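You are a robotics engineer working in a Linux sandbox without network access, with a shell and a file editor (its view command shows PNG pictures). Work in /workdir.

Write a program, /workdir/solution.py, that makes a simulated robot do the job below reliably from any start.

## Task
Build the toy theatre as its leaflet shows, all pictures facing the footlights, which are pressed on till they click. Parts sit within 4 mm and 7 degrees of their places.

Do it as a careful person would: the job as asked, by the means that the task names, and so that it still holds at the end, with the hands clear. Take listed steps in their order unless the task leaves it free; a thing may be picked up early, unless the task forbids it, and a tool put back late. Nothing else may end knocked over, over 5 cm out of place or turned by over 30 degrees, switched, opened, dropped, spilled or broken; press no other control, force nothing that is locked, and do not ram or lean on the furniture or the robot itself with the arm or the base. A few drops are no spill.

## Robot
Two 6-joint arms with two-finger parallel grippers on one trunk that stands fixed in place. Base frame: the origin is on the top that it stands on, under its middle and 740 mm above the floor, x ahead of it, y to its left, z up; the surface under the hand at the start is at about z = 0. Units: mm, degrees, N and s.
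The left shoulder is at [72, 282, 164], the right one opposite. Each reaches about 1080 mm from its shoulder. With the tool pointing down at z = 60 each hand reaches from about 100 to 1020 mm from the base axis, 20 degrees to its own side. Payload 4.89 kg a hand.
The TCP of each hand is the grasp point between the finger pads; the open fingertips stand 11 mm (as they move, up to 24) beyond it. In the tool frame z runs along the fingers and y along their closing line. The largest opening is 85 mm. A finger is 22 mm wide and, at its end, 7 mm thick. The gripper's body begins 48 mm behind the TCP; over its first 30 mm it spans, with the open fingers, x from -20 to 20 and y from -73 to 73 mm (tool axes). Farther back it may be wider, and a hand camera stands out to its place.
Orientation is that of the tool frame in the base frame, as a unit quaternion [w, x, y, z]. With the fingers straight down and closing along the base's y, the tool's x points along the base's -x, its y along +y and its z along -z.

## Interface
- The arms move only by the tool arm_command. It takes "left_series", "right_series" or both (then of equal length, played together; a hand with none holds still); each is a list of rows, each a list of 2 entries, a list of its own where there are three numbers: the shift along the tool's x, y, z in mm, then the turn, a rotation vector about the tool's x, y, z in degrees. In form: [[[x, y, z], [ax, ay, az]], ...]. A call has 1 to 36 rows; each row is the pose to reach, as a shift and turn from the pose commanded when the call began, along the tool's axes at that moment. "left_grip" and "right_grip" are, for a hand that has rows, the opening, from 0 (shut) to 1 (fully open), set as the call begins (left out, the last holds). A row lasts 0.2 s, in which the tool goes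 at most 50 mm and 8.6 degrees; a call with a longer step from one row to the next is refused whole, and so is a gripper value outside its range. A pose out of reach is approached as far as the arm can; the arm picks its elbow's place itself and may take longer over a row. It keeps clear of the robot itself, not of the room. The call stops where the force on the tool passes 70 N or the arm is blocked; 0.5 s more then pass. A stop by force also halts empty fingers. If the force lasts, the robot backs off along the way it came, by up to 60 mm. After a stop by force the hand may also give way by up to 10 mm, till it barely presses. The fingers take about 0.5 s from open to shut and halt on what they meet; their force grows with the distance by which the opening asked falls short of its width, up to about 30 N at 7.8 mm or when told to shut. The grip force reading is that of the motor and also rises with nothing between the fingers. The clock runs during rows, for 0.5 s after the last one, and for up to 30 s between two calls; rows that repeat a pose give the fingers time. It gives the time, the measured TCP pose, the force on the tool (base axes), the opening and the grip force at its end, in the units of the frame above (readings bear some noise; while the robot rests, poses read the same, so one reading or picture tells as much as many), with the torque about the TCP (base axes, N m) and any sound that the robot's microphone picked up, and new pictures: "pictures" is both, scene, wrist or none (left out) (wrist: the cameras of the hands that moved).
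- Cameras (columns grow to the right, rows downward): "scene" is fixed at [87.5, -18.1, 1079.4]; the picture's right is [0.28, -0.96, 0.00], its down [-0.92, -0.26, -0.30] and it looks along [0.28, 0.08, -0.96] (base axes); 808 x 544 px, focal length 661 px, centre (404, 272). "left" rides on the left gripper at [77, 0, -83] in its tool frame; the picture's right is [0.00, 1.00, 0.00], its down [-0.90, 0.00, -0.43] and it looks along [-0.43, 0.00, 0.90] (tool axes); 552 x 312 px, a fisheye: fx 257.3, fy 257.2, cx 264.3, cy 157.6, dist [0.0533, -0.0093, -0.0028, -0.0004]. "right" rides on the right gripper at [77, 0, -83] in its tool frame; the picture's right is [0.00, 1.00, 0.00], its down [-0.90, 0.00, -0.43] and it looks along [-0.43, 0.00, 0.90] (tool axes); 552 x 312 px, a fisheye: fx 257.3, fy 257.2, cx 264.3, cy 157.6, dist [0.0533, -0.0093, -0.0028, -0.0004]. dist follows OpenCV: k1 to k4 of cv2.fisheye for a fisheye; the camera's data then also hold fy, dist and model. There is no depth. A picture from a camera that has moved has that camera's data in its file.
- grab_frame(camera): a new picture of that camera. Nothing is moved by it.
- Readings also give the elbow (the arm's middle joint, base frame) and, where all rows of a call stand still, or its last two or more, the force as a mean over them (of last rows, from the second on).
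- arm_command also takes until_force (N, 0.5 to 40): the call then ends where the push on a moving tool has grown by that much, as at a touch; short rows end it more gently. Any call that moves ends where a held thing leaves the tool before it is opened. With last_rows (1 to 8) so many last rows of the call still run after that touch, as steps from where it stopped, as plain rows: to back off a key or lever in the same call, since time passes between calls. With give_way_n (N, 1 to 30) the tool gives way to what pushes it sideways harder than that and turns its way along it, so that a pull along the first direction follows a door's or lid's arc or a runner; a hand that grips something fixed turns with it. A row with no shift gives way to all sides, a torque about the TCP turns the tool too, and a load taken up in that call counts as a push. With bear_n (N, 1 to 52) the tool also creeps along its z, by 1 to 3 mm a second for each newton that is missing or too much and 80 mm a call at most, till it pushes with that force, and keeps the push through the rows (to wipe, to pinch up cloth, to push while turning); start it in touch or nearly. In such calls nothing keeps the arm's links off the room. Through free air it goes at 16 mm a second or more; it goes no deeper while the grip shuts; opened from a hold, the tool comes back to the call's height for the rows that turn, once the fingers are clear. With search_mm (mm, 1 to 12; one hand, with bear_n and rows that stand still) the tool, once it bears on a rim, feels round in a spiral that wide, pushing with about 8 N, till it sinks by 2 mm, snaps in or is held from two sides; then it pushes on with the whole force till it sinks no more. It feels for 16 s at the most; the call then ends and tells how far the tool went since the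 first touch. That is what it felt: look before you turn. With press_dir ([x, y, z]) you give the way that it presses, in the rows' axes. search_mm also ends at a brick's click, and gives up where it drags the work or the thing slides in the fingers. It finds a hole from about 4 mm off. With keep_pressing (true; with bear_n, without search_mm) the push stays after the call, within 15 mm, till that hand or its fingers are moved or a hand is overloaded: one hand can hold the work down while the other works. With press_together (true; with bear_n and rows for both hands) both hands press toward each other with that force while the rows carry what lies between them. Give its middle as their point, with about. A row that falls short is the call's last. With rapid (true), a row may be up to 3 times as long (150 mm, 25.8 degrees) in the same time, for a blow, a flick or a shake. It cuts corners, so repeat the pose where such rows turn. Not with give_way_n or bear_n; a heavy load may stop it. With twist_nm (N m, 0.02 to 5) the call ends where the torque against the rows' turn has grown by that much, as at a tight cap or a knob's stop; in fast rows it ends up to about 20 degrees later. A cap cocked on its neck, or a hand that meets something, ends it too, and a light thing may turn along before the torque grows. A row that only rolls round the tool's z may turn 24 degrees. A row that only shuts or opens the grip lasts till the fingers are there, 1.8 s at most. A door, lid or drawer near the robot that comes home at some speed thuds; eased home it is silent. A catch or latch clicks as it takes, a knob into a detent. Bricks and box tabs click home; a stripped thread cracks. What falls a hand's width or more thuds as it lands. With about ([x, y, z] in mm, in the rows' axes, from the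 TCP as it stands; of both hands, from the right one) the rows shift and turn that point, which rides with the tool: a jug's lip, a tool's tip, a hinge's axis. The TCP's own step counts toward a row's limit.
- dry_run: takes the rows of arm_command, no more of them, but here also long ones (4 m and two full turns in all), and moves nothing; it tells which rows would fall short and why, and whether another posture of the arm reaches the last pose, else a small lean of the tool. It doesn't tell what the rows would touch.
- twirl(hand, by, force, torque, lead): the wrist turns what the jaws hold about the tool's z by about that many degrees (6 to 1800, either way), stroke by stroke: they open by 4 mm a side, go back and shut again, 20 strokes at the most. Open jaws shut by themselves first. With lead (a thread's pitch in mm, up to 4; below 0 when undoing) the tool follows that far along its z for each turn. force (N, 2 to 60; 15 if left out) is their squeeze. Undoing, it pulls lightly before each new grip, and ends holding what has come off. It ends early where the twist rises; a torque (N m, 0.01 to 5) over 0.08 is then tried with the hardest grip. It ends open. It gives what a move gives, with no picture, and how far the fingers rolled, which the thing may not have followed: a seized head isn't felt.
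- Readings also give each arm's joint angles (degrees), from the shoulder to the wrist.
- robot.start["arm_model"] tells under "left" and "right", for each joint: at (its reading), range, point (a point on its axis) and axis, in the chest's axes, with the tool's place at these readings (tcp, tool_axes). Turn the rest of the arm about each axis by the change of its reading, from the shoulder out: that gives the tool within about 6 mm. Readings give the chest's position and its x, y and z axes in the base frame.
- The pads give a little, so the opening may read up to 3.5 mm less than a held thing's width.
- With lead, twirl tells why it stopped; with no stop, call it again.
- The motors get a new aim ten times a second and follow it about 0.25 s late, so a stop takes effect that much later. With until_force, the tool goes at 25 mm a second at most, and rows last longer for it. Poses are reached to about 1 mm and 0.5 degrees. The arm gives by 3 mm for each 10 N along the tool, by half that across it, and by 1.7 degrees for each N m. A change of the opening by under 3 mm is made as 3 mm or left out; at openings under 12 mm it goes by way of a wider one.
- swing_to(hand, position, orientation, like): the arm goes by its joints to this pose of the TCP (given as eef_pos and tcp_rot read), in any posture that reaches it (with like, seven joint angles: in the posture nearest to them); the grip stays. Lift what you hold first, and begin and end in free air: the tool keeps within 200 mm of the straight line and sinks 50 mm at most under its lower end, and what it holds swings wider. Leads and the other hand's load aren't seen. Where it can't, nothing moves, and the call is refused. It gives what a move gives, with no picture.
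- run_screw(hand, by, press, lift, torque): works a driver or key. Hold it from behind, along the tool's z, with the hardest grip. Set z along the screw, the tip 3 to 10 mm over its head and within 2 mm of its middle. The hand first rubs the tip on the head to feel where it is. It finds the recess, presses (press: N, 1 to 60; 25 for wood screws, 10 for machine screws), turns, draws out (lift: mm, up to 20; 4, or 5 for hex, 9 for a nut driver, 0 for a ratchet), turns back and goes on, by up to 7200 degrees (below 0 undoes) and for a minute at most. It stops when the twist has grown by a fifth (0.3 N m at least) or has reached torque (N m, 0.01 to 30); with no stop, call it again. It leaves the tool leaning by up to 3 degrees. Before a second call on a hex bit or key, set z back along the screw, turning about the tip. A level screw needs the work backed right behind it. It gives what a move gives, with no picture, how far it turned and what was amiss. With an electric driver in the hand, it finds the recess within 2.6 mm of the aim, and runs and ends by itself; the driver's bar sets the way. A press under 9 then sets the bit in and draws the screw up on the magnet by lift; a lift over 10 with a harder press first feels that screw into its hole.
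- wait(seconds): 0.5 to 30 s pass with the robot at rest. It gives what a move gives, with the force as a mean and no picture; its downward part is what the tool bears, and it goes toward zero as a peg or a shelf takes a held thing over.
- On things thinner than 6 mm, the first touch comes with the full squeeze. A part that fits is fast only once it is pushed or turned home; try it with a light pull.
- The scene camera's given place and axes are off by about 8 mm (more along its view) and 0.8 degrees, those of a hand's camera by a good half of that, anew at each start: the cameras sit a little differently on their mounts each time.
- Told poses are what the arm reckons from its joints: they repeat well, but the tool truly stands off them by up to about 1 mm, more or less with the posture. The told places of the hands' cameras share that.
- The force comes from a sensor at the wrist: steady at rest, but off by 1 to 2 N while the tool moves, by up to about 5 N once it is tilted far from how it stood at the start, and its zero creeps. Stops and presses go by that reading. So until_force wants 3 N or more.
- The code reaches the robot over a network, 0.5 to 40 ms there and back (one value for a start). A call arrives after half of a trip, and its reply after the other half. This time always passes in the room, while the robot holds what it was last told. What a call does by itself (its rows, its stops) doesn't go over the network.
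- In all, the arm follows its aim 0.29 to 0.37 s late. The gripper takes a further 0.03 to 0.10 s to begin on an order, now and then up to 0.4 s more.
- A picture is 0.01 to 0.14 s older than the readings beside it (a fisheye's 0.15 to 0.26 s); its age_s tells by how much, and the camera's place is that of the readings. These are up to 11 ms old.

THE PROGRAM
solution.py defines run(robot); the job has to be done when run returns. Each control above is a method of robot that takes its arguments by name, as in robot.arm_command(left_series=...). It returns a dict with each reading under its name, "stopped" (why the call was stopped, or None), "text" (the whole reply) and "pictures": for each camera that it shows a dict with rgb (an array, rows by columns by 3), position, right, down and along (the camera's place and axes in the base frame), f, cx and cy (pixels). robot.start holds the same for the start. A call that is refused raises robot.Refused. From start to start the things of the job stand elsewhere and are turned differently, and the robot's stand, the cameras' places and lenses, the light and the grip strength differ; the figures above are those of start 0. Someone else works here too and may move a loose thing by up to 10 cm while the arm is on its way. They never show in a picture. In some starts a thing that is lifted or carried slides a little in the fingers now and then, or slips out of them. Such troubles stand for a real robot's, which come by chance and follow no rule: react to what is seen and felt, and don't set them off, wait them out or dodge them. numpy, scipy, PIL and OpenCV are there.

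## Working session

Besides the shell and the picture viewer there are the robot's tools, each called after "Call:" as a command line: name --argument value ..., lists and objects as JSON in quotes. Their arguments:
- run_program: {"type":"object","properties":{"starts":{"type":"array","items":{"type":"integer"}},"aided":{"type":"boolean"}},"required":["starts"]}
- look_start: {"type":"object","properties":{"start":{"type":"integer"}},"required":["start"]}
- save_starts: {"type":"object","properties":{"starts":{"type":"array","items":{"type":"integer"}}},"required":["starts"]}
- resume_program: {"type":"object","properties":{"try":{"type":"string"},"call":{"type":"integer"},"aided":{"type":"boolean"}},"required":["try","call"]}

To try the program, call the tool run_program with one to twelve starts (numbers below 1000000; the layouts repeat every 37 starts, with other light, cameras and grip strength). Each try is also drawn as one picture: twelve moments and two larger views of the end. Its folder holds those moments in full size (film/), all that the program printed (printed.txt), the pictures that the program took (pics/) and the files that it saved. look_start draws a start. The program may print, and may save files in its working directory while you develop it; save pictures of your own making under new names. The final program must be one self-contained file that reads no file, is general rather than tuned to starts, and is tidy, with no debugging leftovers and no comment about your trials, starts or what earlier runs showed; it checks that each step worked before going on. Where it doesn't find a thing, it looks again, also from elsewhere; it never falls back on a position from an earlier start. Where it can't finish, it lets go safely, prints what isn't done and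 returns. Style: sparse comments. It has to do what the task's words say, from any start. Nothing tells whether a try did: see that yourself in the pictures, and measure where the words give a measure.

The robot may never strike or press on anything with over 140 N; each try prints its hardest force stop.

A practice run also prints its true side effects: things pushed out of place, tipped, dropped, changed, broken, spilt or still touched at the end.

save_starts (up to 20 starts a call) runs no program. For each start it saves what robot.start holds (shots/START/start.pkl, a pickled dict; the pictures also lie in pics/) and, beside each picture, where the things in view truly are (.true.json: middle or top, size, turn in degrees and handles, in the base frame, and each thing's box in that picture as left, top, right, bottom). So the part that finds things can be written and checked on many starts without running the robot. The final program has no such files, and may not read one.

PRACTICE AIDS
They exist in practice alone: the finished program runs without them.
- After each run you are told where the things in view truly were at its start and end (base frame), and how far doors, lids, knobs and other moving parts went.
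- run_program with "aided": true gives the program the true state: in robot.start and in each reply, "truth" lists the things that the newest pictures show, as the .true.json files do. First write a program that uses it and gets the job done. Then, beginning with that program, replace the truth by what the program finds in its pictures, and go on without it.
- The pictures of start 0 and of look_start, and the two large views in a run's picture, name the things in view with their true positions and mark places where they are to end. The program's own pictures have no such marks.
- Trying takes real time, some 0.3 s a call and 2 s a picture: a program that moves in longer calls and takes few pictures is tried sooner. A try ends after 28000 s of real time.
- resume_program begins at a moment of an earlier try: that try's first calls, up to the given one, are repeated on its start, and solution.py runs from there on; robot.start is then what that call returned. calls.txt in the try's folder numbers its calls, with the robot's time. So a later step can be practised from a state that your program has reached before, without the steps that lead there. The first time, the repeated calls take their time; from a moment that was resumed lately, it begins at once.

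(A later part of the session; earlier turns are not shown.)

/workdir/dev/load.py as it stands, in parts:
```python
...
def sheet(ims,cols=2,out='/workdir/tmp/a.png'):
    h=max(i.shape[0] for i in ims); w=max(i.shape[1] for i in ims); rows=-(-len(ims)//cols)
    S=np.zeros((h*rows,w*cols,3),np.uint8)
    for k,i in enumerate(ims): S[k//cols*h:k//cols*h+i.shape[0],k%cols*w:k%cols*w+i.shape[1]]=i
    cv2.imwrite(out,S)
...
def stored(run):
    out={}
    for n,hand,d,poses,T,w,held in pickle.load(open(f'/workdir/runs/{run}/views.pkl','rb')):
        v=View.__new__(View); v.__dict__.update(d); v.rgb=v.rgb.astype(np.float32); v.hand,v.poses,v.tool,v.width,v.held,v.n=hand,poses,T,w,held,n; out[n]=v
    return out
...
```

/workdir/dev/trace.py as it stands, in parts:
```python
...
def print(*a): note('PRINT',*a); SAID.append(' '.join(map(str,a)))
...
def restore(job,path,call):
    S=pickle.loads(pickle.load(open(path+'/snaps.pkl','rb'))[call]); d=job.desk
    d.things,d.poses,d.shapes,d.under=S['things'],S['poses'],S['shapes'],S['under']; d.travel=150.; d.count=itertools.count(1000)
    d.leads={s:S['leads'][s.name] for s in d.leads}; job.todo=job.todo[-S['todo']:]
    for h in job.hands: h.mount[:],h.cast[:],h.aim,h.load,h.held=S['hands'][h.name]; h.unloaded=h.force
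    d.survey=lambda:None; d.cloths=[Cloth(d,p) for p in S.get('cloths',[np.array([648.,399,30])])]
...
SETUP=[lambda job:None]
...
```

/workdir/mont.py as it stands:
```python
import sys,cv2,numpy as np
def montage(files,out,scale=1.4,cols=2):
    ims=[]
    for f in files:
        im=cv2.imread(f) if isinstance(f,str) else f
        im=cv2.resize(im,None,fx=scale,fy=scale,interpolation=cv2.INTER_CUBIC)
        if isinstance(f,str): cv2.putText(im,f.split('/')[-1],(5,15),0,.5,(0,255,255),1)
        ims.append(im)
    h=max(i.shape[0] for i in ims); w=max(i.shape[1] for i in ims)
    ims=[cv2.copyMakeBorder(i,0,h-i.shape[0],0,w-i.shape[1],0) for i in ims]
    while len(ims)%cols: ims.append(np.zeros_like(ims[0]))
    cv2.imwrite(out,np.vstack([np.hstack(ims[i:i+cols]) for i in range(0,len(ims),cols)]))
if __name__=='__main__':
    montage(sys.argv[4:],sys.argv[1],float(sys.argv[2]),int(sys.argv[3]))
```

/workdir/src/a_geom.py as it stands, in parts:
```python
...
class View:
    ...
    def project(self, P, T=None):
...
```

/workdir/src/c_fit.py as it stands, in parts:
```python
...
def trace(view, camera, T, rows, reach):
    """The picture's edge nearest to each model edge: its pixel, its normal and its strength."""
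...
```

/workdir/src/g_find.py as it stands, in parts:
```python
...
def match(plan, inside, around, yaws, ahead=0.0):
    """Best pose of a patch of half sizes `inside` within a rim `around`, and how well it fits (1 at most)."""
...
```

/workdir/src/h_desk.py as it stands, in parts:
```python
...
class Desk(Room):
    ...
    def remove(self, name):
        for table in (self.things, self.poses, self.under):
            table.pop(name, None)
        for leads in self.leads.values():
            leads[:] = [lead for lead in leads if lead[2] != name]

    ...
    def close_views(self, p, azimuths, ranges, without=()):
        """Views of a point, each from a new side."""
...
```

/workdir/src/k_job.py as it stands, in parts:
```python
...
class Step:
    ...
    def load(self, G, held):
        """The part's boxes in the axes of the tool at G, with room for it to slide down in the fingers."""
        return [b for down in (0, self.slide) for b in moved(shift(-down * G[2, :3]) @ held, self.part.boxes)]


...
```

```bash
cd /workdir && cat src/e_room.py dev/trace.py dev/load.py; cat dev/build.sh
```

```text
# ---------------------------------------------------------------- keeping clear

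POST = [box((-52, -52, 0), (52, 52, 45)), box((-70, -32, 0), (42, 32, 130)), box((-90, -28, 0), (18, 28, 1100))]
OUTS = ((0, 0, 0), (60, 0, 0), (0, 80, 0), (-90, 0, 0), (0, 0, 70), (-60, 0, 35))
CAMERA = pose(np.column_stack([[0, 1, 0], [-0.9026, 0, -0.4305], [-0.4305, 0, 0.9026]]), (77, 0, -83))


def skin(boxes, spacing):
    """Points spread over the faces of the boxes."""
    out = [np.zeros((0, 3))]
    for B, half in boxes:
        P = np.stack(np.meshgrid(*[np.linspace(-h, h, math.ceil(2 * h / spacing) + 1) for h in half]), -1).reshape(-1, 3)
        out.append(apply(B, P[(np.abs(P) > half - 1e-6).any(1)]))
    return np.vstack(out)


def gripper_skin(width, known={}):
    """Points on the fingers and on the rest of the gripper."""
    width = round(width)
    if width not in known:
        boxes = gripper_boxes(width)
        tips = [boxes[i] for i in (2, 3, 7, 8)]
        rest = [b for i, b in enumerate(boxes) if i not in (2, 3, 7, 8)]
        P = skin(rest, 12.0)
        known[width] = skin(tips, 4.0), P[distance(P, rest) > -1]
    return known[width]


def beads(ends):
    """Spheres along the links: middles, radii and link numbers."""
    counts = (4, 4, 12, 4, 12, 5, 4, 4)
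    link = np.repeat(np.arange(8), counts)
    s = np.concatenate([np.linspace(0, 1, n) for n in counts])[:, None]
    return ends[link, 0] * (1 - s) + ends[link, 1] * s, RADII[link], link


def apart(P, r, Q, s):
    return float((np.sqrt(np.maximum((P * P).sum(1)[:, None] + (Q * Q).sum(1) - 2 * P @ Q.T, 0)) - s - np.reshape(r, (-1, 1))).min())


def looking_at(target, azimuth, elevation, reach):
    """Tool pose whose camera has the target in its middle."""
    R = down((0, 0, 0), azimuth, elevation - 64.5)
    C = R @ CAMERA
    return shift(np.asarray(target, float) - C[:3, 2] * reach - C[:3, 3]) @ R


class Room:
    """What stands where, and ways between it."""

    def __init__(self, rig):
        self.rig = rig
        self.things = {"post": POST}
        self.travel = 290.0

    def boxes(self, without=()):
        return [b for name, boxes in self.things.items() if name not in without for b in boxes]

    def gauge(self, hand, width=None, without=(), load=None, other=None):
        """A function of the joint angles: the gaps left by the fingers with their load, and by all else."""
        boxes = self.boxes(without)
        tips, body = gripper_skin(hand.width if width is None else width)
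        tips = np.vstack([tips, skin(hand.load if load is None else load, 4.0)])
        span = np.linalg.norm(np.vstack([tips, body]), axis=1).max() + 40
        middles, sizes = np.array([B[:3, 3] for B, _ in boxes]), np.array([norm(half) for _, half in boxes])
        mate = self.rig.other(hand)
        if other is not False:
            T, ends = mate.frames(mate.q if other is None else other)
            mate_middles, mate_radii, _ = beads(ends)
            mate_boxes = moved(T, gripper_boxes(mate.width) + mate.load)

        def gaps(q):
            T, ends = hand.frames(q)
            near = [b for b, k in zip(boxes, np.linalg.norm(middles - T[:3, 3], axis=1) - sizes < span) if k]
            P, Q = apply(T, tips), apply(T, body)
            C, r, link = beads(ends)
            far, own, Q3 = link >= 3, link <= 2, np.vstack([Q[::3], P[::12]])
            fine = min(distance(P, near).min(), P[:, 2].min())
            coarse = min(distance(Q, near).min() + 6, Q[:, 2].min() + 6, (distance(C[link >= 2], boxes) - r[link >= 2]).min(),
                         (C[far, 2] - r[far]).min(), apart(Q3, 0, C[link <= 4], r[link <= 4]) - 13,
                         apart(C[link >= 5], r[link >= 5], C[own], r[own]) - 13)
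            if other is not False:
                coarse = min(coarse, apart(C, r, mate_middles, mate_radii) - 10, apart(Q3, 0, mate_middles, mate_radii) - 10,
                             (distance(C[far], mate_boxes) - r[far]).min() - 5, distance(Q3, mate_boxes).min() - 5)
            return fine, coarse

        return gaps

    def fits(self, hand, T, gaps, fine=15.0, coarse=15.0):
        q = hand.ik(T)
        return q is not None and all(np.greater_equal(gaps(q), (fine, coarse)))

    def way_out(self, hand, T, lift, gaps):
        """Whether the hand can rise clear, once it has been lifted from this pose."""
        return any(all(self.fits(hand, hand.aside(T, lift + 100 * k, *np.multiply(out, k)), gaps, 0, 2) for k in (0, 0.5, 1)) for out in OUTS)

    def ways(self, hand, goal, width=None, floor=0.0, margin=14.0):
        """Clear ways to the goal as lists of poses, the lowest first; they cross over at the height `floor` or more."""
        ends, gauges = (hand.aim, goal), (self.gauge(hand, max(hand.width, width or 0)), self.gauge(hand, width))
        if not self.fits(hand, goal, gauges[1], -1, 0):
            return
        least = [np.minimum(gaps(hand.q if q is None else q), margin) - 1.5 for gaps, q in zip(gauges, map(hand.ik, ends))]

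        def clear(way, gaps=gauges[0]):
            for T in way[4::5] + [T for i, T in enumerate(way) if i % 5 != 4]:
                need = np.full(2, margin - 1.5)
                for end, low in zip(ends, least):
                    gone = min(norm((T - end)[:2, 3]) - 12, norm((T - end)[:3, 3]) - 50)
                    need = np.minimum(need, low + max(gone, 0) * np.array([0.5, 0.08]))
                if not self.fits(hand, T, gaps, *need):
                    return False
            return True

        @functools.cache
        def leave(end, z, out):
            way = between(ends[end], hand.aside(ends[end], z - ends[end][2, 3], *out), 22)
            return clear(way, gauges[end]) and [ends[end]] + way

        if norm((goal - ends[0])[:2, 3]) > 30:
            floor = max(floor, 45 + skin(hand.load, 500)[:, 2].max() if hand.load else self.travel)
        floor = max(floor, min(T[2, 3] for T in ends))
        levels = [{max(z, floor, T[2, 3]) for z in (0, 100, 130, 160, 200, 240, 290, 340)} for T in ends]
        options = sorted(itertools.product(levels[0], OUTS, levels[1], OUTS),
                         key=lambda o: o[0] + o[2] + abs(o[0] - o[2]) / 2 + 4 * (norm(o[1]) + norm(o[3])))
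        side = math.copysign(1, hand.base[1])
        vias = (lambda T: T, lambda T: hand.aside(T, 60, 120), lambda T: down((380, 230 * side, 300)), lambda T: down((430, 400 * side, 300)))
        for via, option in itertools.product(vias, options):
            out, back = leave(0, *option[:2]), leave(1, *option[2:])
            if out and back:
                a, b = hand.ik(out[-1]), hand.ik(back[-1])
                middle = hand.ik(via(hand.fk((a + b) / 2)))
                if middle is None or not clear([hand.fk(q) for q in (middle, (a + middle) / 2, (middle + b) / 2)]):
                    continue
                across = swing(hand, a, middle) + swing(hand, middle, b)
                if clear(across):
                    yield thinned(ends[0], out[1:] + across + back[-2::-1])

    def allowed(self, hand, way):
        """Whether the robot itself takes this way to its end."""
        picked = [way[i] for i in np.unique(np.linspace(0, len(way) - 1, min(len(way), 36)).round().astype(int))]
        rows, last = [], np.zeros(3)
        for T in picked:
            step = untwist(inv(hand.aim) @ T)
            last = min(step[3:], step[3:] - 360 * unit(step[3:]), key=lambda r: norm(r - last))
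            rows.append([step[:3].round(2).tolist(), last.round(2).tolist()])
        try:
            reply = self.rig.call("dry_run", **{f"{hand.name}_series": rows})
        except self.rig.robot.Refused:
            return True
        return "fall short" not in reply["text"]

    def go(self, hand, goal, then=(), floor=0.0, **options):
        """Move to the goal by a clear way; `then` are poses that must be in reach from there."""
        ways = (way for margin in ((14, 8) if hand.load else (14,)) for way in self.ways(hand, goal, options.get("grip"), floor, margin))
        for way in itertools.islice(ways, 3):
            if self.allowed(hand, way + list(then)):
                stopped = hand.play(way, **options)
                if stopped or norm(hand.T[:3, 3] - goal[:3, 3]) > 8:
                    raise Blocked(f"the {hand.name} hand was stopped on its way: {stopped}")
                hand.unloaded = hand.force
                return True
        return False


def swing(hand, a, b):
    """Poses along an even change of the joint angles, without the first."""
    n = 1
    while True:
        way = [hand.fk(a + (b - a) * i / n) for i in range(n + 1)]
        steps = np.array([untwist(inv(A) @ B) for A, B in zip(way, way[1:])])
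        excess = max(np.linalg.norm(steps[:, :3], axis=1).max() / 22, np.linalg.norm(steps[:, 3:], axis=1).max() / 3.9)
        if excess <= 1:
            return way[1:]
        n = max(n + 1, math.ceil(n * excess))


def thinned(start, way):
    """Drop the poses that lie in line with their neighbours, as far as a row's length allows."""
    out = [start]
    for T, after in zip(way, way[1:]):
        step, part = untwist(inv(out[-1]) @ after), untwist(inv(out[-1]) @ T)
        bend = norm(np.cross(part[:3], unit(step[:3])))
        if norm(step[:3]) > 45 or norm(step[3:]) > 7.9 or bend > 2:
            out.append(T)
    return out[1:] + [way[-1]]
# dev wrapper: logs what the job does into calls.log, keeps views + state snapshots
exec(open('/workdir/dev/load.py').read())
import builtins,traceback,time
LOG=[None]; STORE=[]; JOB=[None]
def note(*a): LOG[0].f.write('# '+' '.join(map(str,a))+'\n'); LOG[0].f.flush()
def print(*a): note('PRINT',*a); SAID.append(' '.join(map(str,a)))
SAID=[]
def fmt(x):
    if isinstance(x,np.ndarray) and x.shape==(4,4): return f"T({x[0,3]:.1f},{x[1,3]:.1f},{x[2,3]:.1f}|y{yaw_of(x):.1f} t{angle(x[:3,2],Z):.0f})"
    if isinstance(x,np.ndarray): return str(x.round(2)) if x.size<8 else 'arr'
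    if isinstance(x,(float,np.floating)): return f'{x:.2f}'
    if isinstance(x,(tuple,list)): return '['+' '.join(map(fmt,x))+']' if not(len(x) and isinstance(x[0],View)) and len(x)<7 else f'{len(x)}v'
    if hasattr(x,'name'): return x.name
    if isinstance(x,(str,int,bool,type(None))): return str(x)
    return '.'
DEPTH=[0]
def spy(owner,name,nargs=2,quiet=False,enter=False):
    f=owner[name] if isinstance(owner,dict) else getattr(owner,name); skip=0 if isinstance(owner,dict) else 1
    def g(*a,**k):
        if enter: note('>',name,*map(fmt,a[skip:skip+nargs]))
        DEPTH[0]+=quiet
        try: r=f(*a,**k)
        finally: DEPTH[0]-=quiet
        if not DEPTH[0] and not enter: note(name,*map(fmt,a[skip:skip+nargs]),'=>',fmt(r))
        return r
    owner.__setitem__(name,g) if isinstance(owner,dict) else setattr(owner,name,g)
G_=globals()
spy(G_,'refine',2); spy(G_,'settle',2,True); spy(G_,'fit_knob',3,True); spy(G_,'agreement',2); spy(G_,'calibrate',1); spy(G_,'painted_side',1); spy(G_,'match',0)
spy(Desk,'heaps',2); spy(Cloth,'move',2,enter=True); spy(Desk,'fit_header',2,True); spy(Desk,'find',1); spy(Desk,'confirm',2); spy(Desk,'refit',2,True); spy(G_,'coverage',2); spy(Desk,'relocate',2,enter=True); spy(Desk,'park',0,enter=False) if 0 else None
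for n_,k_ in(('take',4),('insert',2),('set_aside',3),('back_off',0)): spy(Job,n_,k_,enter=True)
_notice=Desk.notice
def notice(self,views,*a):
    _notice(self,views,*a); note('leads',*[s.name[:2]+':'+','.join(f"({T[0,3]:.0f},{T[1,3]:.0f}){k:.2f}" for k,T,n in L[:7]) for s,L in self.leads.items()])
Desk.notice=notice
_go=Room.go
def go_(self,hand,goal,*a,**k):
    r=_go(self,hand,goal,*a,**k)
    if not r: note('NOWAY',hand.name,fmt(goal))
    return r
Room.go=go_
_view=Hand.view
def view_(self):
    v=_view(self)
    if not STORE or STORE[-1][0]!=LOG[0].n:
        w=copy.copy(v); w.rgb=v.rgb.astype(np.uint8); STORE.append((LOG[0].n,self.name,w.__dict__,dict(JOB[0].desk.poses),self.T,self.width,self.held.copy()))
    return v
Hand.view=view_
_line=Hand.play
def play_(self,poses,*a,**k):
    r=_line(self,poses,*a,**k); j=JOB[0]
    if self.load and ('until_force' in k or 'bear_n' in k) and j.todo and 'stage' in j.desk.poses:
        note('   err',untwist(inv(j.desk.poses['stage']@j.todo[0].seat)@self.T@self.held).round(1).tolist())
    return r
Hand.play=play_
SNAP={}
def snapshot(job):
    d=job.desk; sol=lambda s:s.name
    SNAP[LOG[0].n]=pickle.dumps(dict(things=d.things,poses=d.poses,shapes=d.shapes,under=d.under,leads={s.name:v for s,v in d.leads.items()},todo=len(job.todo),cloths=[c.p for c in d.cloths],
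        hands={h.name:(h.mount,h.cast,h.aim,h.load,h.held) for h in job.hands}))
    note('SNAP',job.todo[0].name,'at call',LOG[0].n)
def restore(job,path,call):
    S=pickle.loads(pickle.load(open(path+'/snaps.pkl','rb'))[call]); d=job.desk
    d.things,d.poses,d.shapes,d.under=S['things'],S['poses'],S['shapes'],S['under']; d.travel=150.; d.count=itertools.count(1000)
    d.leads={s:S['leads'][s.name] for s in d.leads}; job.todo=job.todo[-S['todo']:]
    for h in job.hands: h.mount[:],h.cast[:],h.aim,h.load,h.held=S['hands'][h.name]; h.unloaded=h.force
    d.survey=lambda:None; d.cloths=[Cloth(d,p) for p in S.get('cloths',[np.array([648.,399,30])])]
_do=Job.do
def do_(self,step):
    snapshot(self); pickle.dump(SNAP,open('snaps.pkl','wb')); return _do(self,step)
Job.do=do_
_init=Job.__init__
SETUP=[lambda job:None]
def init_(self,robot): _init(self,robot); JOB[0]=self; SETUP[0](self)
Job.__init__=init_
_run=run
def run(robot):
    LOG[0]=Spy(robot)
    try: _run(LOG[0])
    except Exception: note(traceback.format_exc()); SAID.append(traceback.format_exc()[-100:])
    finally:
        pickle.dump(STORE,open('views.pkl','wb'))
        builtins.print(' | '.join(s for s in SAID if not s.endswith('in place'))[-160:])
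import glob,pickle,sys
sys.path.insert(0,'/workdir')
for _f in sorted(glob.glob('/workdir/src/[a-y]_*.py')):
    exec(compile(open(_f).read(),_f,'exec'),globals())
from mont import montage
class Fake:
    def __init__(s,n): s.start=pickle.load(open(f'/workdir/shots/{n}/start.pkl','rb'))
def jpath(h,G):
    q0,q1=h.ik(h.T),h.ik(G)
    n=2
    while True:
        P=[h.fk(q0+(q1-q0)*i/n) for i in range(n+1)]
        d=[untwist(inv(a)@b) for a,b in zip(P,P[1:])]
        if max(norm(x[:3]) for x in d)<45 and max(norm(x[3:]) for x in d)<8: return P[1:]
        n+=1
CAM=pose(np.column_stack([[0,1,0],[-.9026,0,-.4305],[-.4305,0,.9026]]),(77,0,-83))
def eye_pose(target,az,el,d):
    R=down((0,0,0),az,-(90-el-25.5)); C=R@CAM
    return shift(np.array(target)-C[:3,2]*d-C[:3,3])@R
CAP=[2000]
class Spy:
    """Logs calls to calls.log and keeps replies with pictures."""
    def __init__(s,robot):
        s._r=robot; s.start={'arm_model':Fake(1).start['arm_model'],**robot.start}; s.Refused=robot.Refused; s.n=0; s.f=open('calls.log','w'); s.keep=[]; s.t=0
    def __getattr__(s,name):
        fn=getattr(s._r,name)
        def call(**k):
            if getattr(s,'t',0)-s.start.get('time',0)>CAP[0]: raise RuntimeError('dev time cap')
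            try: r=fn(**k); s.t=r.get('time',s.t) if name!='dry_run' else s.t
            except s.Refused as e:
                s.f.write(f'REFUSED {name} {e}\n'); s.f.flush(); raise
            if name!='dry_run':
                s.n+=1
                o={a:(f"{len(b)}r {np.round(b[-1],1).ravel().tolist()}" if a.endswith('series') else b) for a,b in k.items()}
                hs=[h for h in('left','right') if h+'_series' in k] or ['left']
                t=' '.join(f"{r.get(h+'_eef_pos')} w{r.get(h+'_width')} F{r.get(h+'_wrist_force')} M{r.get(h+'_moment')}" for h in hs)
                known=('stops so far','left_','right_','chest','time','left joints','right joints')
                extra=' ; '.join(l for l in r['text'].split('\n') if not l.startswith(known))
                s.f.write(f"{s.n} t{r.get('time')} {name[:4]} {o} -> {t} {extra}\n"); s.f.flush()
            elif 'fall short' in r['text']: s.f.write('DRY '+r['text'][:300].replace('\n',' ')+'\n'); s.f.flush()
            return r
        return call
def draw(view,items,scale=2):
    im=cv2.resize(np.ascontiguousarray(view.rgb[...,::-1]).astype(np.uint8),None,fx=scale,fy=scale,interpolation=cv2.INTER_CUBIC)
    for uv,col in items:
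        for p in np.asarray(uv).reshape(-1,2):
            if np.all(np.abs(p)<5000): cv2.circle(im,tuple(int(a) for a in ((p+.5)*scale-.5)*8),6,col,-1,cv2.LINE_AA,3)
    return im
def leaflet_boxes(T):
    return [box((0,-210,-3),(297,210,0),T@turn(Y,-55)), box((60,-210,0),(180,210,80),T), box((175,-900,0),(400,900,1200),T), box((-900,-900,0),(400,-620,1200),T)]
def truth_desk(n):
    job=Job(FakeRobot(n)); d=job.desk; t={x['name']:x for x in shot_truth(n)}
    P=lambda x: flat(*x['centre'][:2],x['yaw']+90)
    A=P(t['waves panel'])@shift(105,60,0); B=P(t['sailing boat figure'])@shift(-25,20,0)
    for name,T in zip(BASES,(P(t['theatre stage']),A,B)): d.put(name,T,BASES[name][4])
    for name,(part,rack,place) in STORED.items(): d.put(name,d.poses[rack]@shift(*place,9),part.boxes,rack)
    d.put('leaflet',flat(A[0,3]+157,A[1,3]-298,0),LEAFLET); back,right=A[0,3]+331,B[1,3]-325
    d.things["walls"]=[box((back,-1200,0),(back+300,1200,1200)),box((-900,right-300,0),(back,right,1200))]; d.travel=150.
    if 'theatre header' in t: d.put('loose header',laid(P(t['theatre header']),d.supports()),HEADER.boxes)
    for h in job.hands: setq(h,h.ik(PARKS[h.name][0]))
    return job
import json
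def shot_truth(n):
    out={}
    for cam in ('scene','left','right'):
        t=json.load(open(f'/workdir/shots/{n}/pics/000_{cam}.true.json'))
        t=t if isinstance(t,list) else [v for v in t.values() if isinstance(v,list)][0]
        for x in t: out[(x['name'],tuple(x['centre']))]=x
    return list(out.values())
def setq(h,q):
    T=h.fk(q); x,y,z,w=Rotation.from_matrix(T[:3,:3]).as_quat(); L=h.rig.last
    L[h.name+'_joint angles']=np.insert(q,2,0); L[h.name+'_eef_pos']=T[:3,3]; L[h.name+'_tcp_rot']=[w,x,y,z]; h.aim=T
def sheet(ims,cols=2,out='/workdir/tmp/a.png'):
    h=max(i.shape[0] for i in ims); w=max(i.shape[1] for i in ims); rows=-(-len(ims)//cols)
    S=np.zeros((h*rows,w*cols,3),np.uint8)
    for k,i in enumerate(ims): S[k//cols*h:k//cols*h+i.shape[0],k%cols*w:k%cols*w+i.shape[1]]=i
    cv2.imwrite(out,S)
def replay(run):
    """rig + views (with .tag,.hand) of a data-collection run"""
    D=pickle.load(open(f'/workdir/runs/{run}/data.pkl','rb')); rig=Rig(Fake(1)); V=[]
    for d in D['data']:
        h=getattr(rig,d['hand']); o=rig.other(h); setq(rig.left,d['ql']); setq(rig.right,d['qr'])
        rig.last[h.name+'_width']=d['w']; rig.last[o.name+'_width']=d['wo']; rig.last['pictures']={h.name:d['pic']}
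        v=h.view(); v.tag=d['tag']; v.hand=h.name; V.append(v)
    return rig,V,D
RUNS=[f'012_start{s}' for s in (0,2,7,9,13,15,17,18,26,33)]
def stored(run):
    out={}
    for n,hand,d,poses,T,w,held in pickle.load(open(f'/workdir/runs/{run}/views.pkl','rb')):
        v=View.__new__(View); v.__dict__.update(d); v.rgb=v.rgb.astype(np.float32); v.hand,v.poses,v.tool,v.width,v.held,v.n=hand,poses,T,w,held,n; out[n]=v
    return out
class FakeRobot(Fake):
    class Refused(Exception): pass
def offline(run,call):
    """a job restored from a snapshot, arms parked, for planning tests"""
    job=Job(FakeRobot(1)); S=pickle.loads(pickle.load(open(f'/workdir/runs/{run}/snaps.pkl','rb'))[call]); d=job.desk
    d.things,d.poses,d.shapes,d.under=S['things'],S['poses'],S['shapes'],S['under']; d.travel=150.; d.count=itertools.count(1000)
    d.leads={s:S['leads'][s.name] for s in d.leads}; job.todo=job.todo[-S['todo']:]
    for h in job.hands: setq(h,h.ik(PARKS[h.name][0]))
    return job
def face(v,T,ys,zs,k=3,x=0):
    u,w=np.meshgrid(np.arange(*ys,1/k),np.arange(*zs,1/k)); return np.clip(v.sample(v.project(apply(T,np.dstack([x+0*u,u,w]))))[...,::-1],0,255).astype(np.uint8)[::-1]
#!/bin/bash
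# dev/build.sh final|dev
cd /workdir
if [ "$1" = final ]; then cat src/[a-y]_*.py > solution.py; python -m py_compile solution.py && wc -l solution.py
else echo "exec(open('/workdir/dev/trace.py').read())" > solution.py; fi
```

```bash
cd /workdir && for r in 028_start40 027_start37; do echo == $r; grep SNAP runs/$r/calls.log | tail -4; grep -n "slipped\|thud\|PRINT" runs/$r/calls.log | tail -6 | cut -c1-330; ls runs/$r; done; echo; grep SNAP runs/028_start45/calls.log | tail -3;  grep -n "slipped\|thud\|PRINT" runs/028_start45/calls.log | tail -8 | cut -c1-330
```

```text
== 028_start40
# SNAP fir tree at call 216
# SNAP sky at call 234
# SNAP pillar 1 at call 254
# SNAP pillar 2 at call 274
511:# PRINT pillar 2: it is no longer in its rack
513:# PRINT pillar 2: it is no longer in its rack
515:# PRINT pillar 2: it is no longer in its rack
517:# PRINT pillar 2: it is no longer in its rack
519:# PRINT pillar 2: it is no longer in its rack
520:# PRINT Stopped: it is no longer in its rack. Not done: pillar 2, header, finial 1, finial 2.
calls.log
calls.txt
film
film.png
pics
printed.txt
snaps.pkl
solution.py
views.pkl
== 027_start37
# SNAP fir tree at call 216
# SNAP sky at call 234
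# SNAP pillar 1 at call 256
# SNAP pillar 2 at call 274
514:# PRINT pillar 2: it is no longer in its rack
516:# PRINT pillar 2: it is no longer in its rack
518:# PRINT pillar 2: it is no longer in its rack
520:# PRINT pillar 2: it is no longer in its rack
522:# PRINT pillar 2: it is no longer in its rack
523:# PRINT Stopped: it is no longer in its rack. Not done: pillar 2, header, finial 1, finial 2.
calls.log
calls.txt
film
film.png
pics
printed.txt
snaps.pkl
solution.py
views.pkl

# SNAP waves at call 71
# SNAP whale at call 91
# SNAP boat at call 113
217:# PRINT whale: in place
232:# PRINT boat: it has slipped out of the right hand
235:# PRINT boat: it is no longer in its rack
238:# PRINT boat: it is no longer in its rack
240:# PRINT boat: it is no longer in its rack
242:# PRINT boat: it is no longer in its rack
244:# PRINT boat: it is no longer in its rack
245:# PRINT Stopped: it is no longer in its rack. Not done: boat, houses, lighthouse, hills, clock tower, fir tree, sky, pillar 1, pillar 2, header, finial 1, finial 2.
```

```bash
cd /workdir && cat dev/show.sh dev/lg.sh dev/v1.py; cat dev/sum.py | head -50
```

```text
#!/bin/bash
# show.sh RUN FROM TO
sed -n "/^$2 t/,/^$3 t/p" /workdir/runs/$1/calls.log | sed -E "s/'(left|right)_series': '([0-9]+r) [^']*'/\1\2/; s/ M\[[^]]*\]//; s/the force on the tool changed.*/FC/; s/'press_dir[^]]*\]//; s/ t[0-9.]+ arm_//; s/'pictures': 'wrist'/P/; s/'(left|right)_grip': ([0-9.]{3,4})[0-9]*/g\2/; s/'until_force': /uf/; s/stopped in row [0-9]+ \([a-z ]*\)://; s/ F\[[^]]*, ([^],]*)\]/ F\1/" | cut -c1-${4:-150}
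#!/bin/bash
# lg.sh RUN_startS PATTERN N [width]: N lines of the log from the pattern on, shortened
grep -m1 -A$3 "$2" /workdir/runs/$1/calls.log | grep -v "^ \[" | sed -E "s/'(left|right)_series': '([0-9]+r) [^']*'/\1\2/; s/ M\[[^]]*\]//; s/the force on the tool changed.*/FC/; s/'press_dir[^]]*\]//; s/ t[0-9.]+ arm_//; s/'pictures': 'wrist'/P/; s/'(left|right)_grip': ([0-9.]{3,4})[0-9]*/g\2/; s/'until_force': /uf/; s/stopped in row [0-9]+ \([a-z ]*\)://; s/ F\[[^]]*, ([^],]*)\]/ F\1/" | cut -c1-${4:-140}
exec(open('/workdir/dev/load.py').read())
run=sys.argv[1]; V=stored(run); ims=[]
for n in map(int,sys.argv[2:]):
    v=V[n]; items=[]
    ims.append(draw(v,items,1.6))
sheet(ims,2)
import sys,re,glob,json
verbose='-v' in sys.argv
for d in sorted(glob.glob(f'/workdir/runs/{sys.argv[1]}_start*'),key=lambda s:int(s.split('start')[-1])):
    if len(sys.argv)>2 and sys.argv[2].isdigit() and d.split('start')[-1] not in sys.argv[2:]: continue
    out=[];cur=None;t=0;n=0;last=''
    for l in open(d+'/calls.log'):
        m=re.match(r'(\d+) t([\d.]+)',l)
        if m:
            n,t=int(m[1]),float(m[2])
            if 'search_mm' in l: cur.append('S')
            h=re.search(r'heard: ([^;\n]*)',l)
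            if h and 'snap' not in h[1]: (cur if cur else out).append('<'+h[1].strip()+'>')
            if 'left the tool' in l: cur.append(f'LOST@{n}')
        elif l.startswith('# SNAP'):
            cur=[l[7:].split(' at ')[0].replace('footlight ','fo').replace('finial ','fi').replace('pillar ','p')[:5]+f'@{n}:']; out.append(cur); ins=False
        elif l.startswith('# > insert'): ins=True
        elif l.startswith('# > set_aside'): cur.append('R'); ins=False
        elif l.startswith('#    err') and ins: cur.append('%g'%round(json.loads(l[8:])[2]))
        elif l.startswith('# > relocate'): (cur if cur else out).append('RELOC-'+l.split()[-1])
        elif l.startswith('# fit_knob') and float(l.split()[-2])<.55: cur.append('x')
        elif l.startswith('# fit_header') and float(l.split()[-1][:-1])<.6: cur.append('x')
        elif l.startswith('DRY'): (cur if cur else out).append('D')
        elif l.startswith('REFUSED'): (cur if cur else out).append('REFUSED')
        elif l.startswith('# PRINT') and 'in place' not in l:
            s=l[8:].strip().split('Not done')[0]; s=s.split(': ',1)[-1][:40]
            (cur if cur else out).append('!' if s==last else '['+s+']'); last=s
        elif 'Traceback' in l: out.append('CRASH')
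    txt=[]
    for c in out:
        if isinstance(c,str): txt.append(c); continue
        plain=all(re.fullmatch(r'-?\d+|S',x) for x in c[1:]) and len(c)<=5
        if verbose or not plain: txt.append(re.sub(r'(D ){2,}',lambda m:f'D*{len(m[0])//2} ',' '.join(c)+' ').strip())
    print(d.split('start')[-1],f'{t:.0f}s/{n}:',' | '.join(txt).replace(' !','!'))
```

```bash
cd /workdir && ls runs/028_start40/film runs/027_start37/film; dev/lg.sh 028_start40 "SNAP pillar 2" 22 200; echo; dev/lg.sh 027_start37 "SNAP pillar 2" 22 200; echo; dev/lg.sh 028_start45 "SNAP boat" 18 200; grep -n "" runs/028_start40/calls.txt | sed -n '342,346p' | cut -c1-120
```

```text
runs/027_start37/film:
00_0s.png
01_25s.png
02_59s.png
03_92s.png
04_118s.png
05_149s.png
06_199s.png
07_250s.png
08_311s.png
09_385s.png
10_507s.png
11_623s.png

runs/028_start40/film:
00_0s.png
01_28s.png
02_54s.png
03_97s.png
04_127s.png
05_158s.png
06_201s.png
07_249s.png
08_315s.png
09_417s.png
10_517s.png
11_632s.png
# SNAP pillar 2 at call 274
275 {right18r, g0.4, P} -> [473.9, -385.9, 189.8] w34.9 F1.1 
# refit . figures => 1.00
276 {right1r} -> [474.8, -385.6, 189.8] w34.9 F0.5 
277 {right3r, uf10, P} -> [474.8, -385.6, 189.8] w34.9 F1.0 
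# refit . figures => 0.97
# > take right pillar 2 pillar 2 T(475.0,-385.6,113.0|y-88.1 t180)
278 {right1r} -> [474.8, -385.6, 189.8] w34.9 F0.5 
279 {right16r, uf8} -> [475.3, -386.1, 113.2] w34.9 F0.7 
280 {right1r} -> [475.2, -386.1, 113.2] w34.9 F0.7 
281 {right4r, g0.0} -> [475.2, -386.0, 113.4] w18.0 F0.6 
282 {right6r} -> [475.1, -385.9, 166.4] w18.0 F-0.5 
# > insert right pillar 2
283 {right15r, P} -> [450.2, -245.1, 285.0] w0.0 F0.8 heard: thud ;  the held thing left the tool; the commanded pose is now the measured one
# PRINT pillar 2: it has slipped out of the right hand
# > back_off
# PRINT pillar 2: it is no longer in its rack
# > back_off
# PRINT pillar 2: it is no longer in its rack
# > back_off
# PRINT pillar 2: it is no longer in its rack
# > back_off
# PRINT pillar 2: it is no longer in its rack

# SNAP pillar 2 at call 274
275 {right18r, g0.4, P} -> [488.9, -283.0, 188.3] w34.7 F-0.8 
# refit . figures => 0.97
276 {right1r} -> [488.8, -282.9, 188.3] w34.7 F-0.8 
277 {right3r, uf10, P} -> [488.8, -283.0, 188.3] w34.7 F-0.8 
# refit . figures => 0.92
# > take right pillar 2 pillar 2 T(488.6,-282.9,113.0|y-88.8 t180)
278 {right1r} -> [488.8, -282.9, 188.3] w34.7 F-0.9 
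279 {right16r, uf8} -> [488.8, -283.0, 112.4] w34.7 F-0.7 
280 {right1r} -> [488.7, -283.0, 112.5] w34.7 F-0.6 
281 {right4r, g0.0} -> [488.7, -283.0, 112.6] w17.9 F-0.2 
282 {right6r} -> [488.0, -282.9, 165.2] w17.9 F-1.4 
# > insert right pillar 2
283 {right15r, P} -> [312.3, 25.3, 286.1] w0.0 F-0.9 heard: thud ;  the held thing left the tool; the commanded pose is now the measured one
# PRINT pillar 2: it has slipped out of the right hand
# > back_off
# PRINT pillar 2: it is no longer in its rack
# > back_off
# PRINT pillar 2: it is no longer in its rack
# > back_off
# PRINT pillar 2: it is no longer in its rack
# > back_off
# PRINT pillar 2: it is no longer in its rack

# SNAP boat at call 113
114 {right13r, g0.18, P} -> [411.9, -286.7, 177.1] w16.8 F-0.3 
# refit . figures => 0.83
115 {right1r} -> [412.0, -286.6, 177.1] w16.8 F-0.1 
116 {right13r, uf10, P} -> [412.8, -286.4, 122.7] w16.8 F0.1 
# refit . figures => 0.75
# > take right boat boat T(412.3,-285.8,58.0|y-93.0 t180)
117 {right1r} -> [412.8, -286.4, 122.7] w16.8 F-0.1 
118 {right13r, uf8} -> [412.4, -285.7, 57.7] w16.8 F-0.2 
119 {right1r} -> [412.4, -285.6, 57.8] w16.8 F-0.1 
120 {right4r, g0.0} -> [412.3, -285.6, 57.8] w2.8 F0.0 
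121 {right6r} -> [411.8, -285.6, 110.9] w4.3 F-0.2 
# > insert right boat
122 {right13r, P} -> [412.1, -285.7, 141.5] w0.0 F0.0  the held thing left the tool; the commanded pose is now the measured one
# PRINT boat: it has slipped out of the right hand
# > back_off
123 {right4r, uf12} -> [411.8, -285.7, 186.7] w0.0 F-0.3 
# PRINT boat: it is no longer in its rack
# > back_off
342:342 627.2 s arm_command
343:343 627.4 s dry_run
344:344 629.2 s arm_command
345:345 629.4 s dry_run
346:346 632.4 s arm_command
```

```bash
cd /workdir && cat > dev/slips.py <<'E'
import glob,re,sys
tot=0
for d in sorted(glob.glob('/workdir/runs/0*_start*')):
    try: L=open(d+'/calls.log').read().split('\n')
    except: continue
    cur='';prev='';n=0
    for l in L:
        if l.startswith('# SNAP'): cur=l[7:].split(' at')[0]; n+=1
        m=re.match(r'(\d+) t([\d.]+).*?-> (\[[^]]*\]) w([\d.]+)',l)
        if m:
            if 'left the tool' in l or 'thud' in l: print(d.split('/')[-1],cur,m[1],'t',m[2],prev,'->',m[3],m[4],'thud'*('thud' in l),'LEFT'*('left the tool' in l))
            prev=m[3]+' '+m[4]
    tot+=n
print(tot)
E
python dev/slips.py
```

```text
018_start26 footlight 2 63 t 169.2 [137.9, 295.9, 64.3] 16.0 -> [229.0, 235.8, 79.2] 0.0  LEFT
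018_start7 finial 1 351 t 822.2 [399.1, 280.4, 48.2] 16.3 -> [398.5, 280.2, 83.9] 0.0  LEFT
019_start17 finial 2 391 t 1016.6 [399.4, 287.0, 48.7] 42.7 -> [399.8, 288.5, 50.2] 16.3 thud 
020_start10 sky 219 t 521.5 [501.2, 279.5, 110.9] 2.7 -> [500.9, 279.7, 164.1] 0.0  LEFT
020_start11 waves 93 t 236.8 [290.9, 278.9, 49.2] 2.7 -> [290.9, 278.9, 101.6] 0.0  LEFT
020_start19 waves 95 t 251.3 [291.1, 280.0, 49.9] 2.7 -> [290.7, 279.6, 102.8] 0.0  LEFT
020_start20 boat 123 t 295.9 [297.6, 84.2, 270.7] 3.1 -> [302.4, 45.3, 293.0] 2.7 thud 
027_start37 pillar 2 283 t 619.8 [488.0, -282.9, 165.2] 17.9 -> [312.3, 25.3, 286.1] 0.0 thud LEFT
028_start40 pillar 2 283 t 629.2 [475.1, -385.9, 166.4] 18.0 -> [450.2, -245.1, 285.0] 0.0 thud LEFT
028_start45 boat 122 t 293.7 [411.8, -285.6, 110.9] 4.3 -> [412.1, -285.7, 141.5] 0.0  LEFT
028_start53 waves 80 t 203.0 [290.7, 278.8, 49.7] 2.8 -> [290.7, 278.6, 93.0] 0.0  LEFT
028_start58 finial 2 374 t 881.6 [268.6, 37.4, 174.6] 15.1 -> [268.5, 37.4, 174.5] 26.1 thud 
1097
```

```bash
cd /workdir && for r in 020_start10 020_start11 020_start19 028_start53; do echo == $r; grep -A9 "left the tool" runs/$r/calls.log | sed -E "s/'(left|right)_series': '([0-9]+r) [^']*'/\1\2/; s/ M\[[^]]*\]//" | cut -c1-150; grep PRINT runs/$r/calls.log | tail -1 | cut -c1-120; done
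```

```text
== 020_start10
219 t521.5 arm_ {left6r} -> [500.9, 279.7, 164.1] w0.0 F[0.0, 0.6, -0.7] stopped in row 6 (left hand): the held thing left the tool; the commanded pos
# PRINT sky: it has slipped out of the left hand
# > back_off
220 t524.0 arm_ {left3r, 'until_force': 12} -> [500.6, 279.7, 209.3] w0.0 F[-0.7, 0.5, -0.7] 
# PRINT sky: it is no longer in its rack
# > back_off
221 t526.5 arm_ {left3r, 'until_force': 12} -> [500.3, 279.8, 254.5] w0.0 F[-0.8, 0.8, -0.3] 
# PRINT sky: it is no longer in its rack
# > back_off
# PRINT sky: it is no longer in its rack
# PRINT Stopped: it is no longer in its rack. Not done: sky, pillar 1, pillar 2, header, finial 1, finial 2.
== 020_start11
93 t236.8 arm_ {left6r} -> [290.9, 278.9, 101.6] w0.0 F[0.0, -0.2, -0.6] stopped in row 6 (left hand): the held thing left the tool; the commanded pos
# PRINT waves: it has slipped out of the left hand
# > back_off
94 t239.3 arm_ {left3r, 'until_force': 12} -> [291.1, 278.7, 146.5] w0.0 F[-0.7, -0.7, -0.9] 
# PRINT waves: it is no longer in its rack
# > back_off
95 t241.8 arm_ {left3r, 'until_force': 12} -> [290.6, 278.8, 191.6] w0.0 F[-0.2, -0.4, -0.7] 
# PRINT waves: it is no longer in its rack
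# > back_off
96 t244.2 arm_ {left3r, 'until_force': 12} -> [290.3, 278.6, 237.4] w0.0 F[-0.5, 0.0, -0.4] 
# PRINT Stopped: it is no longer in its rack. Not done: waves, whale, boat, houses, lighthouse, hills, clock tower, fir 
== 020_start19
95 t251.3 arm_ {left6r} -> [290.7, 279.6, 102.8] w0.0 F[0.2, -0.2, 0.0] stopped in row 6 (left hand): the held thing left the tool; the commanded pose
# PRINT waves: it has slipped out of the left hand
# > back_off
96 t253.8 arm_ {left4r, 'until_force': 12} -> [290.7, 279.7, 148.3] w0.0 F[0.4, -0.2, -0.6] 
# PRINT waves: it is no longer in its rack
# > back_off
97 t256.3 arm_ {left4r, 'until_force': 12} -> [290.5, 279.9, 193.2] w0.0 F[0.1, -0.2, -0.6] 
# PRINT waves: it is no longer in its rack
# > back_off
98 t258.7 arm_ {left4r, 'until_force': 12} -> [289.9, 280.1, 238.5] w0.0 F[0.6, -0.4, -0.7] 
# PRINT Stopped: it is no longer in its rack. Not done: waves, whale, boat, houses, lighthouse, hills, clock tower, fir 
== 028_start53
80 t203.0 arm_ {left6r} -> [290.7, 278.6, 93.0] w0.0 F[-0.3, 0.1, -0.1] stopped in row 6 (left hand): the held thing left the tool; the commanded pose
# PRINT waves: it has slipped out of the left hand
# > back_off
81 t205.4 arm_ {left4r, 'until_force': 12} -> [290.0, 278.5, 138.0] w0.0 F[0.0, 0.6, -0.5] 
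82 t206.8 arm_ {left3r, 'left_grip': 0.18823529411764706, 'pictures': 'wrist'} -> [289.9, 278.6, 159.4] w16.0 F[0.3, 0.3, 0.2] 
# refit . panels => 0.87
83 t207.8 arm_ {left1r} -> [289.6, 279.5, 159.5] w16.0 F[-0.2, 0.4, 0.3] 
84 t211.9 arm_ {left17r, 'until_force': 10, 'pictures': 'wrist'} -> [290.0, 279.5, 89.2] w16.0 F[-0.3, 0.3, 0.5] 
# refit . panels => 0.88
# > take left waves waves T(290.3,279.3,49.5|y89.9 t180)
# PRINT The theatre is built.
```

```bash
cd /workdir && python - <<'E'
import cv2,glob,numpy as np
ims=[]
for r in ('020_start10','020_start11','020_start19','028_start40'):
    f=sorted(glob.glob(f'runs/{r}/film/*.png'))[-1]; im=cv2.imread(f); print(f,im.shape); ims.append(cv2.resize(im,(800,int(800*im.shape[0]/im.shape[1]))))
cv2.imwrite('tmp/a.png',np.vstack([np.hstack(ims[:2]),np.hstack(ims[2:])]))
E
```

```text
runs/020_start10/film/11_530s.png (400, 640, 3)
runs/020_start11/film/11_247s.png (400, 640, 3)
runs/020_start19/film/11_262s.png (400, 640, 3)
runs/028_start40/film/11_632s.png (400, 640, 3)
```

View /workdir/tmp/a.png

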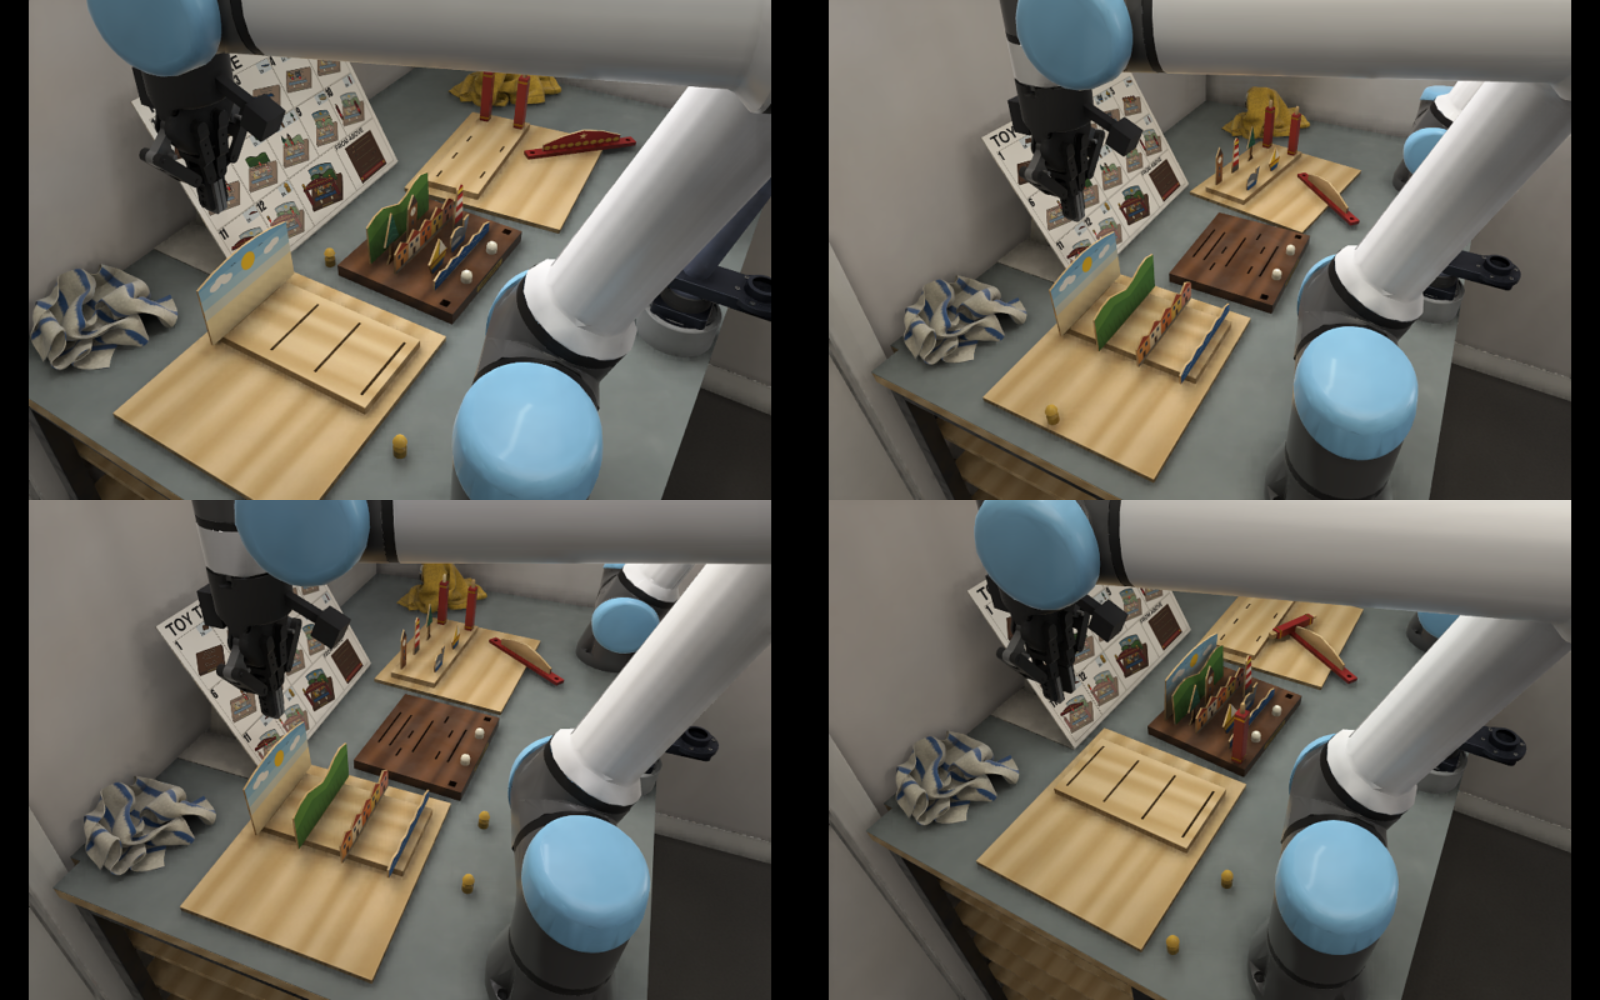

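```bash
cd /workdir && cat > dev/drop.py <<'E'
# practice drop: the hand holds a part; go to a spot, let it fall, take views
exec(open('/workdir/dev/trace.py').read())
def collect(job,near):
    d=job.desk
    for v in itertools.islice(d.close_views(np.array(near,float),(0,-90,90,180,-45,45,-135,135),((60,260),(70,280),(45,280))),5): pass
E
cat > solution.py <<'E'
exec(open('/workdir/dev/drop.py').read())
def setup(job):
    restore(job,'/workdir/runs/028_start40',274); job.desk.remove('pillar 2')
    for h in job.hands: h.aim=h.T
    job.build=lambda: collect(job,(370,-250,25)); job.finish=lambda:None
SETUP[0]=setup
E
```

```text
(no output)
```

Call:
resume_program --try "028_start40" --call 344

```text
start 40: the program ran to its end; ended at 652 s after 11 calls; force stops 0; side effects: none; picture: runs/029_start40/film.png
truly, at the start (base frame, mm): theatre stage middle [358.0, 44.0, 14.0], turned -94.0 degrees; waves panel middle [291.0, 279.0, 27.0], turned -90.0 degrees; sailing boat figure middle [403.0, -293.0, 44.0], turned -88.0 degrees; whale figure middle [400.0, -194.0, 37.0], turned -88.0 degrees; lighthouse figure middle [471.0, -231.0, 58.0], turned -88.0 degrees; houses panel middle [361.0, 279.0, 41.0], turned -90.0 degrees; fir tree figure middle [473.0, -301.0, 59.0], turned -88.0 degrees; clock tower figure middle [469.0, -161.0, 60.0], turned -88.0 degrees; hills panel middle [431.0, 279.0, 54.0], turned -90.0 degrees; sky panel middle [503.0, 279.0, 68.0], turned -90.0 degrees; pillar middle [406.0, -388.0, 77.0], turned -88.0 degrees; finial middle [203.0, 356.0, 16.0], turned -9.0 degrees; pillar middle [476.0, -386.0, 77.0], turned -88.0 degrees; finial middle [222.0, 475.0, 16.0], turned 34.0 degrees; theatre header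 middle [277.0, -220.0, 30.0], turned -33.0 degrees; footlight middle [154.0, 324.0, 9.0], turned 163.0 degrees
truly, at the end (base frame, mm): theatre stage middle [357.0, 43.0, 14.0], turned -94.0 degrees; waves panel middle [306.0, 47.0, 25.0], turned -94.0 degrees; sailing boat figure middle [332.0, 85.0, 42.0], turned -94.0 degrees; whale figure middle [325.0, 19.0, 35.0], turned -94.0 degrees; lighthouse figure middle [347.0, -20.0, 56.0], turned -94.0 degrees; houses panel middle [371.0, 42.0, 39.0], turned -94.0 degrees; fir tree figure middle [395.0, 100.0, 57.0], turned -94.0 degrees; clock tower figure middle [393.0, 45.0, 58.0], turned -94.0 degrees; hills panel middle [417.0, 38.0, 52.0], turned -94.0 degrees; sky panel middle [434.0, 38.0, 66.0], turned -94.0 degrees; pillar middle [286.0, 146.0, 75.0], turned -94.0 degrees; finial middle [203.0, 356.0, 16.0], turned -9.0 degrees; pillar middle [350.0, -269.0, 26.0], turned -131.0 degrees; finial middle [222.0, 475.0, 16.0], turned 34.0 degrees; theatre header middle [275.0, -220.0, 30.0], turned -32.0 degrees; footlight middle [280.0, 88.0, 29.0], turned -66.0 degrees
The theatre is built.
```

```bash
cd /workdir && python - <<'E'
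exec(open('dev/load.py').read())
V=stored('029_start40'); print(list(V))
ims=[]
for n,v in V.items():
    u=v.project(np.array([350,-269,26.])).astype(int); im=np.pad(v.rgb[...,::-1].astype(np.uint8),((100,100),(100,100),(0,0)))
    ims.append(cv2.resize(im[u[1]+100-75:u[1]+100+75,u[0]+100-95:u[0]+100+95],None,fx=2.8,fy=2.8,interpolation=cv2.INTER_CUBIC))
sheet(ims,3)
E
```

```text
[1, 2, 4, 5, 6]
```

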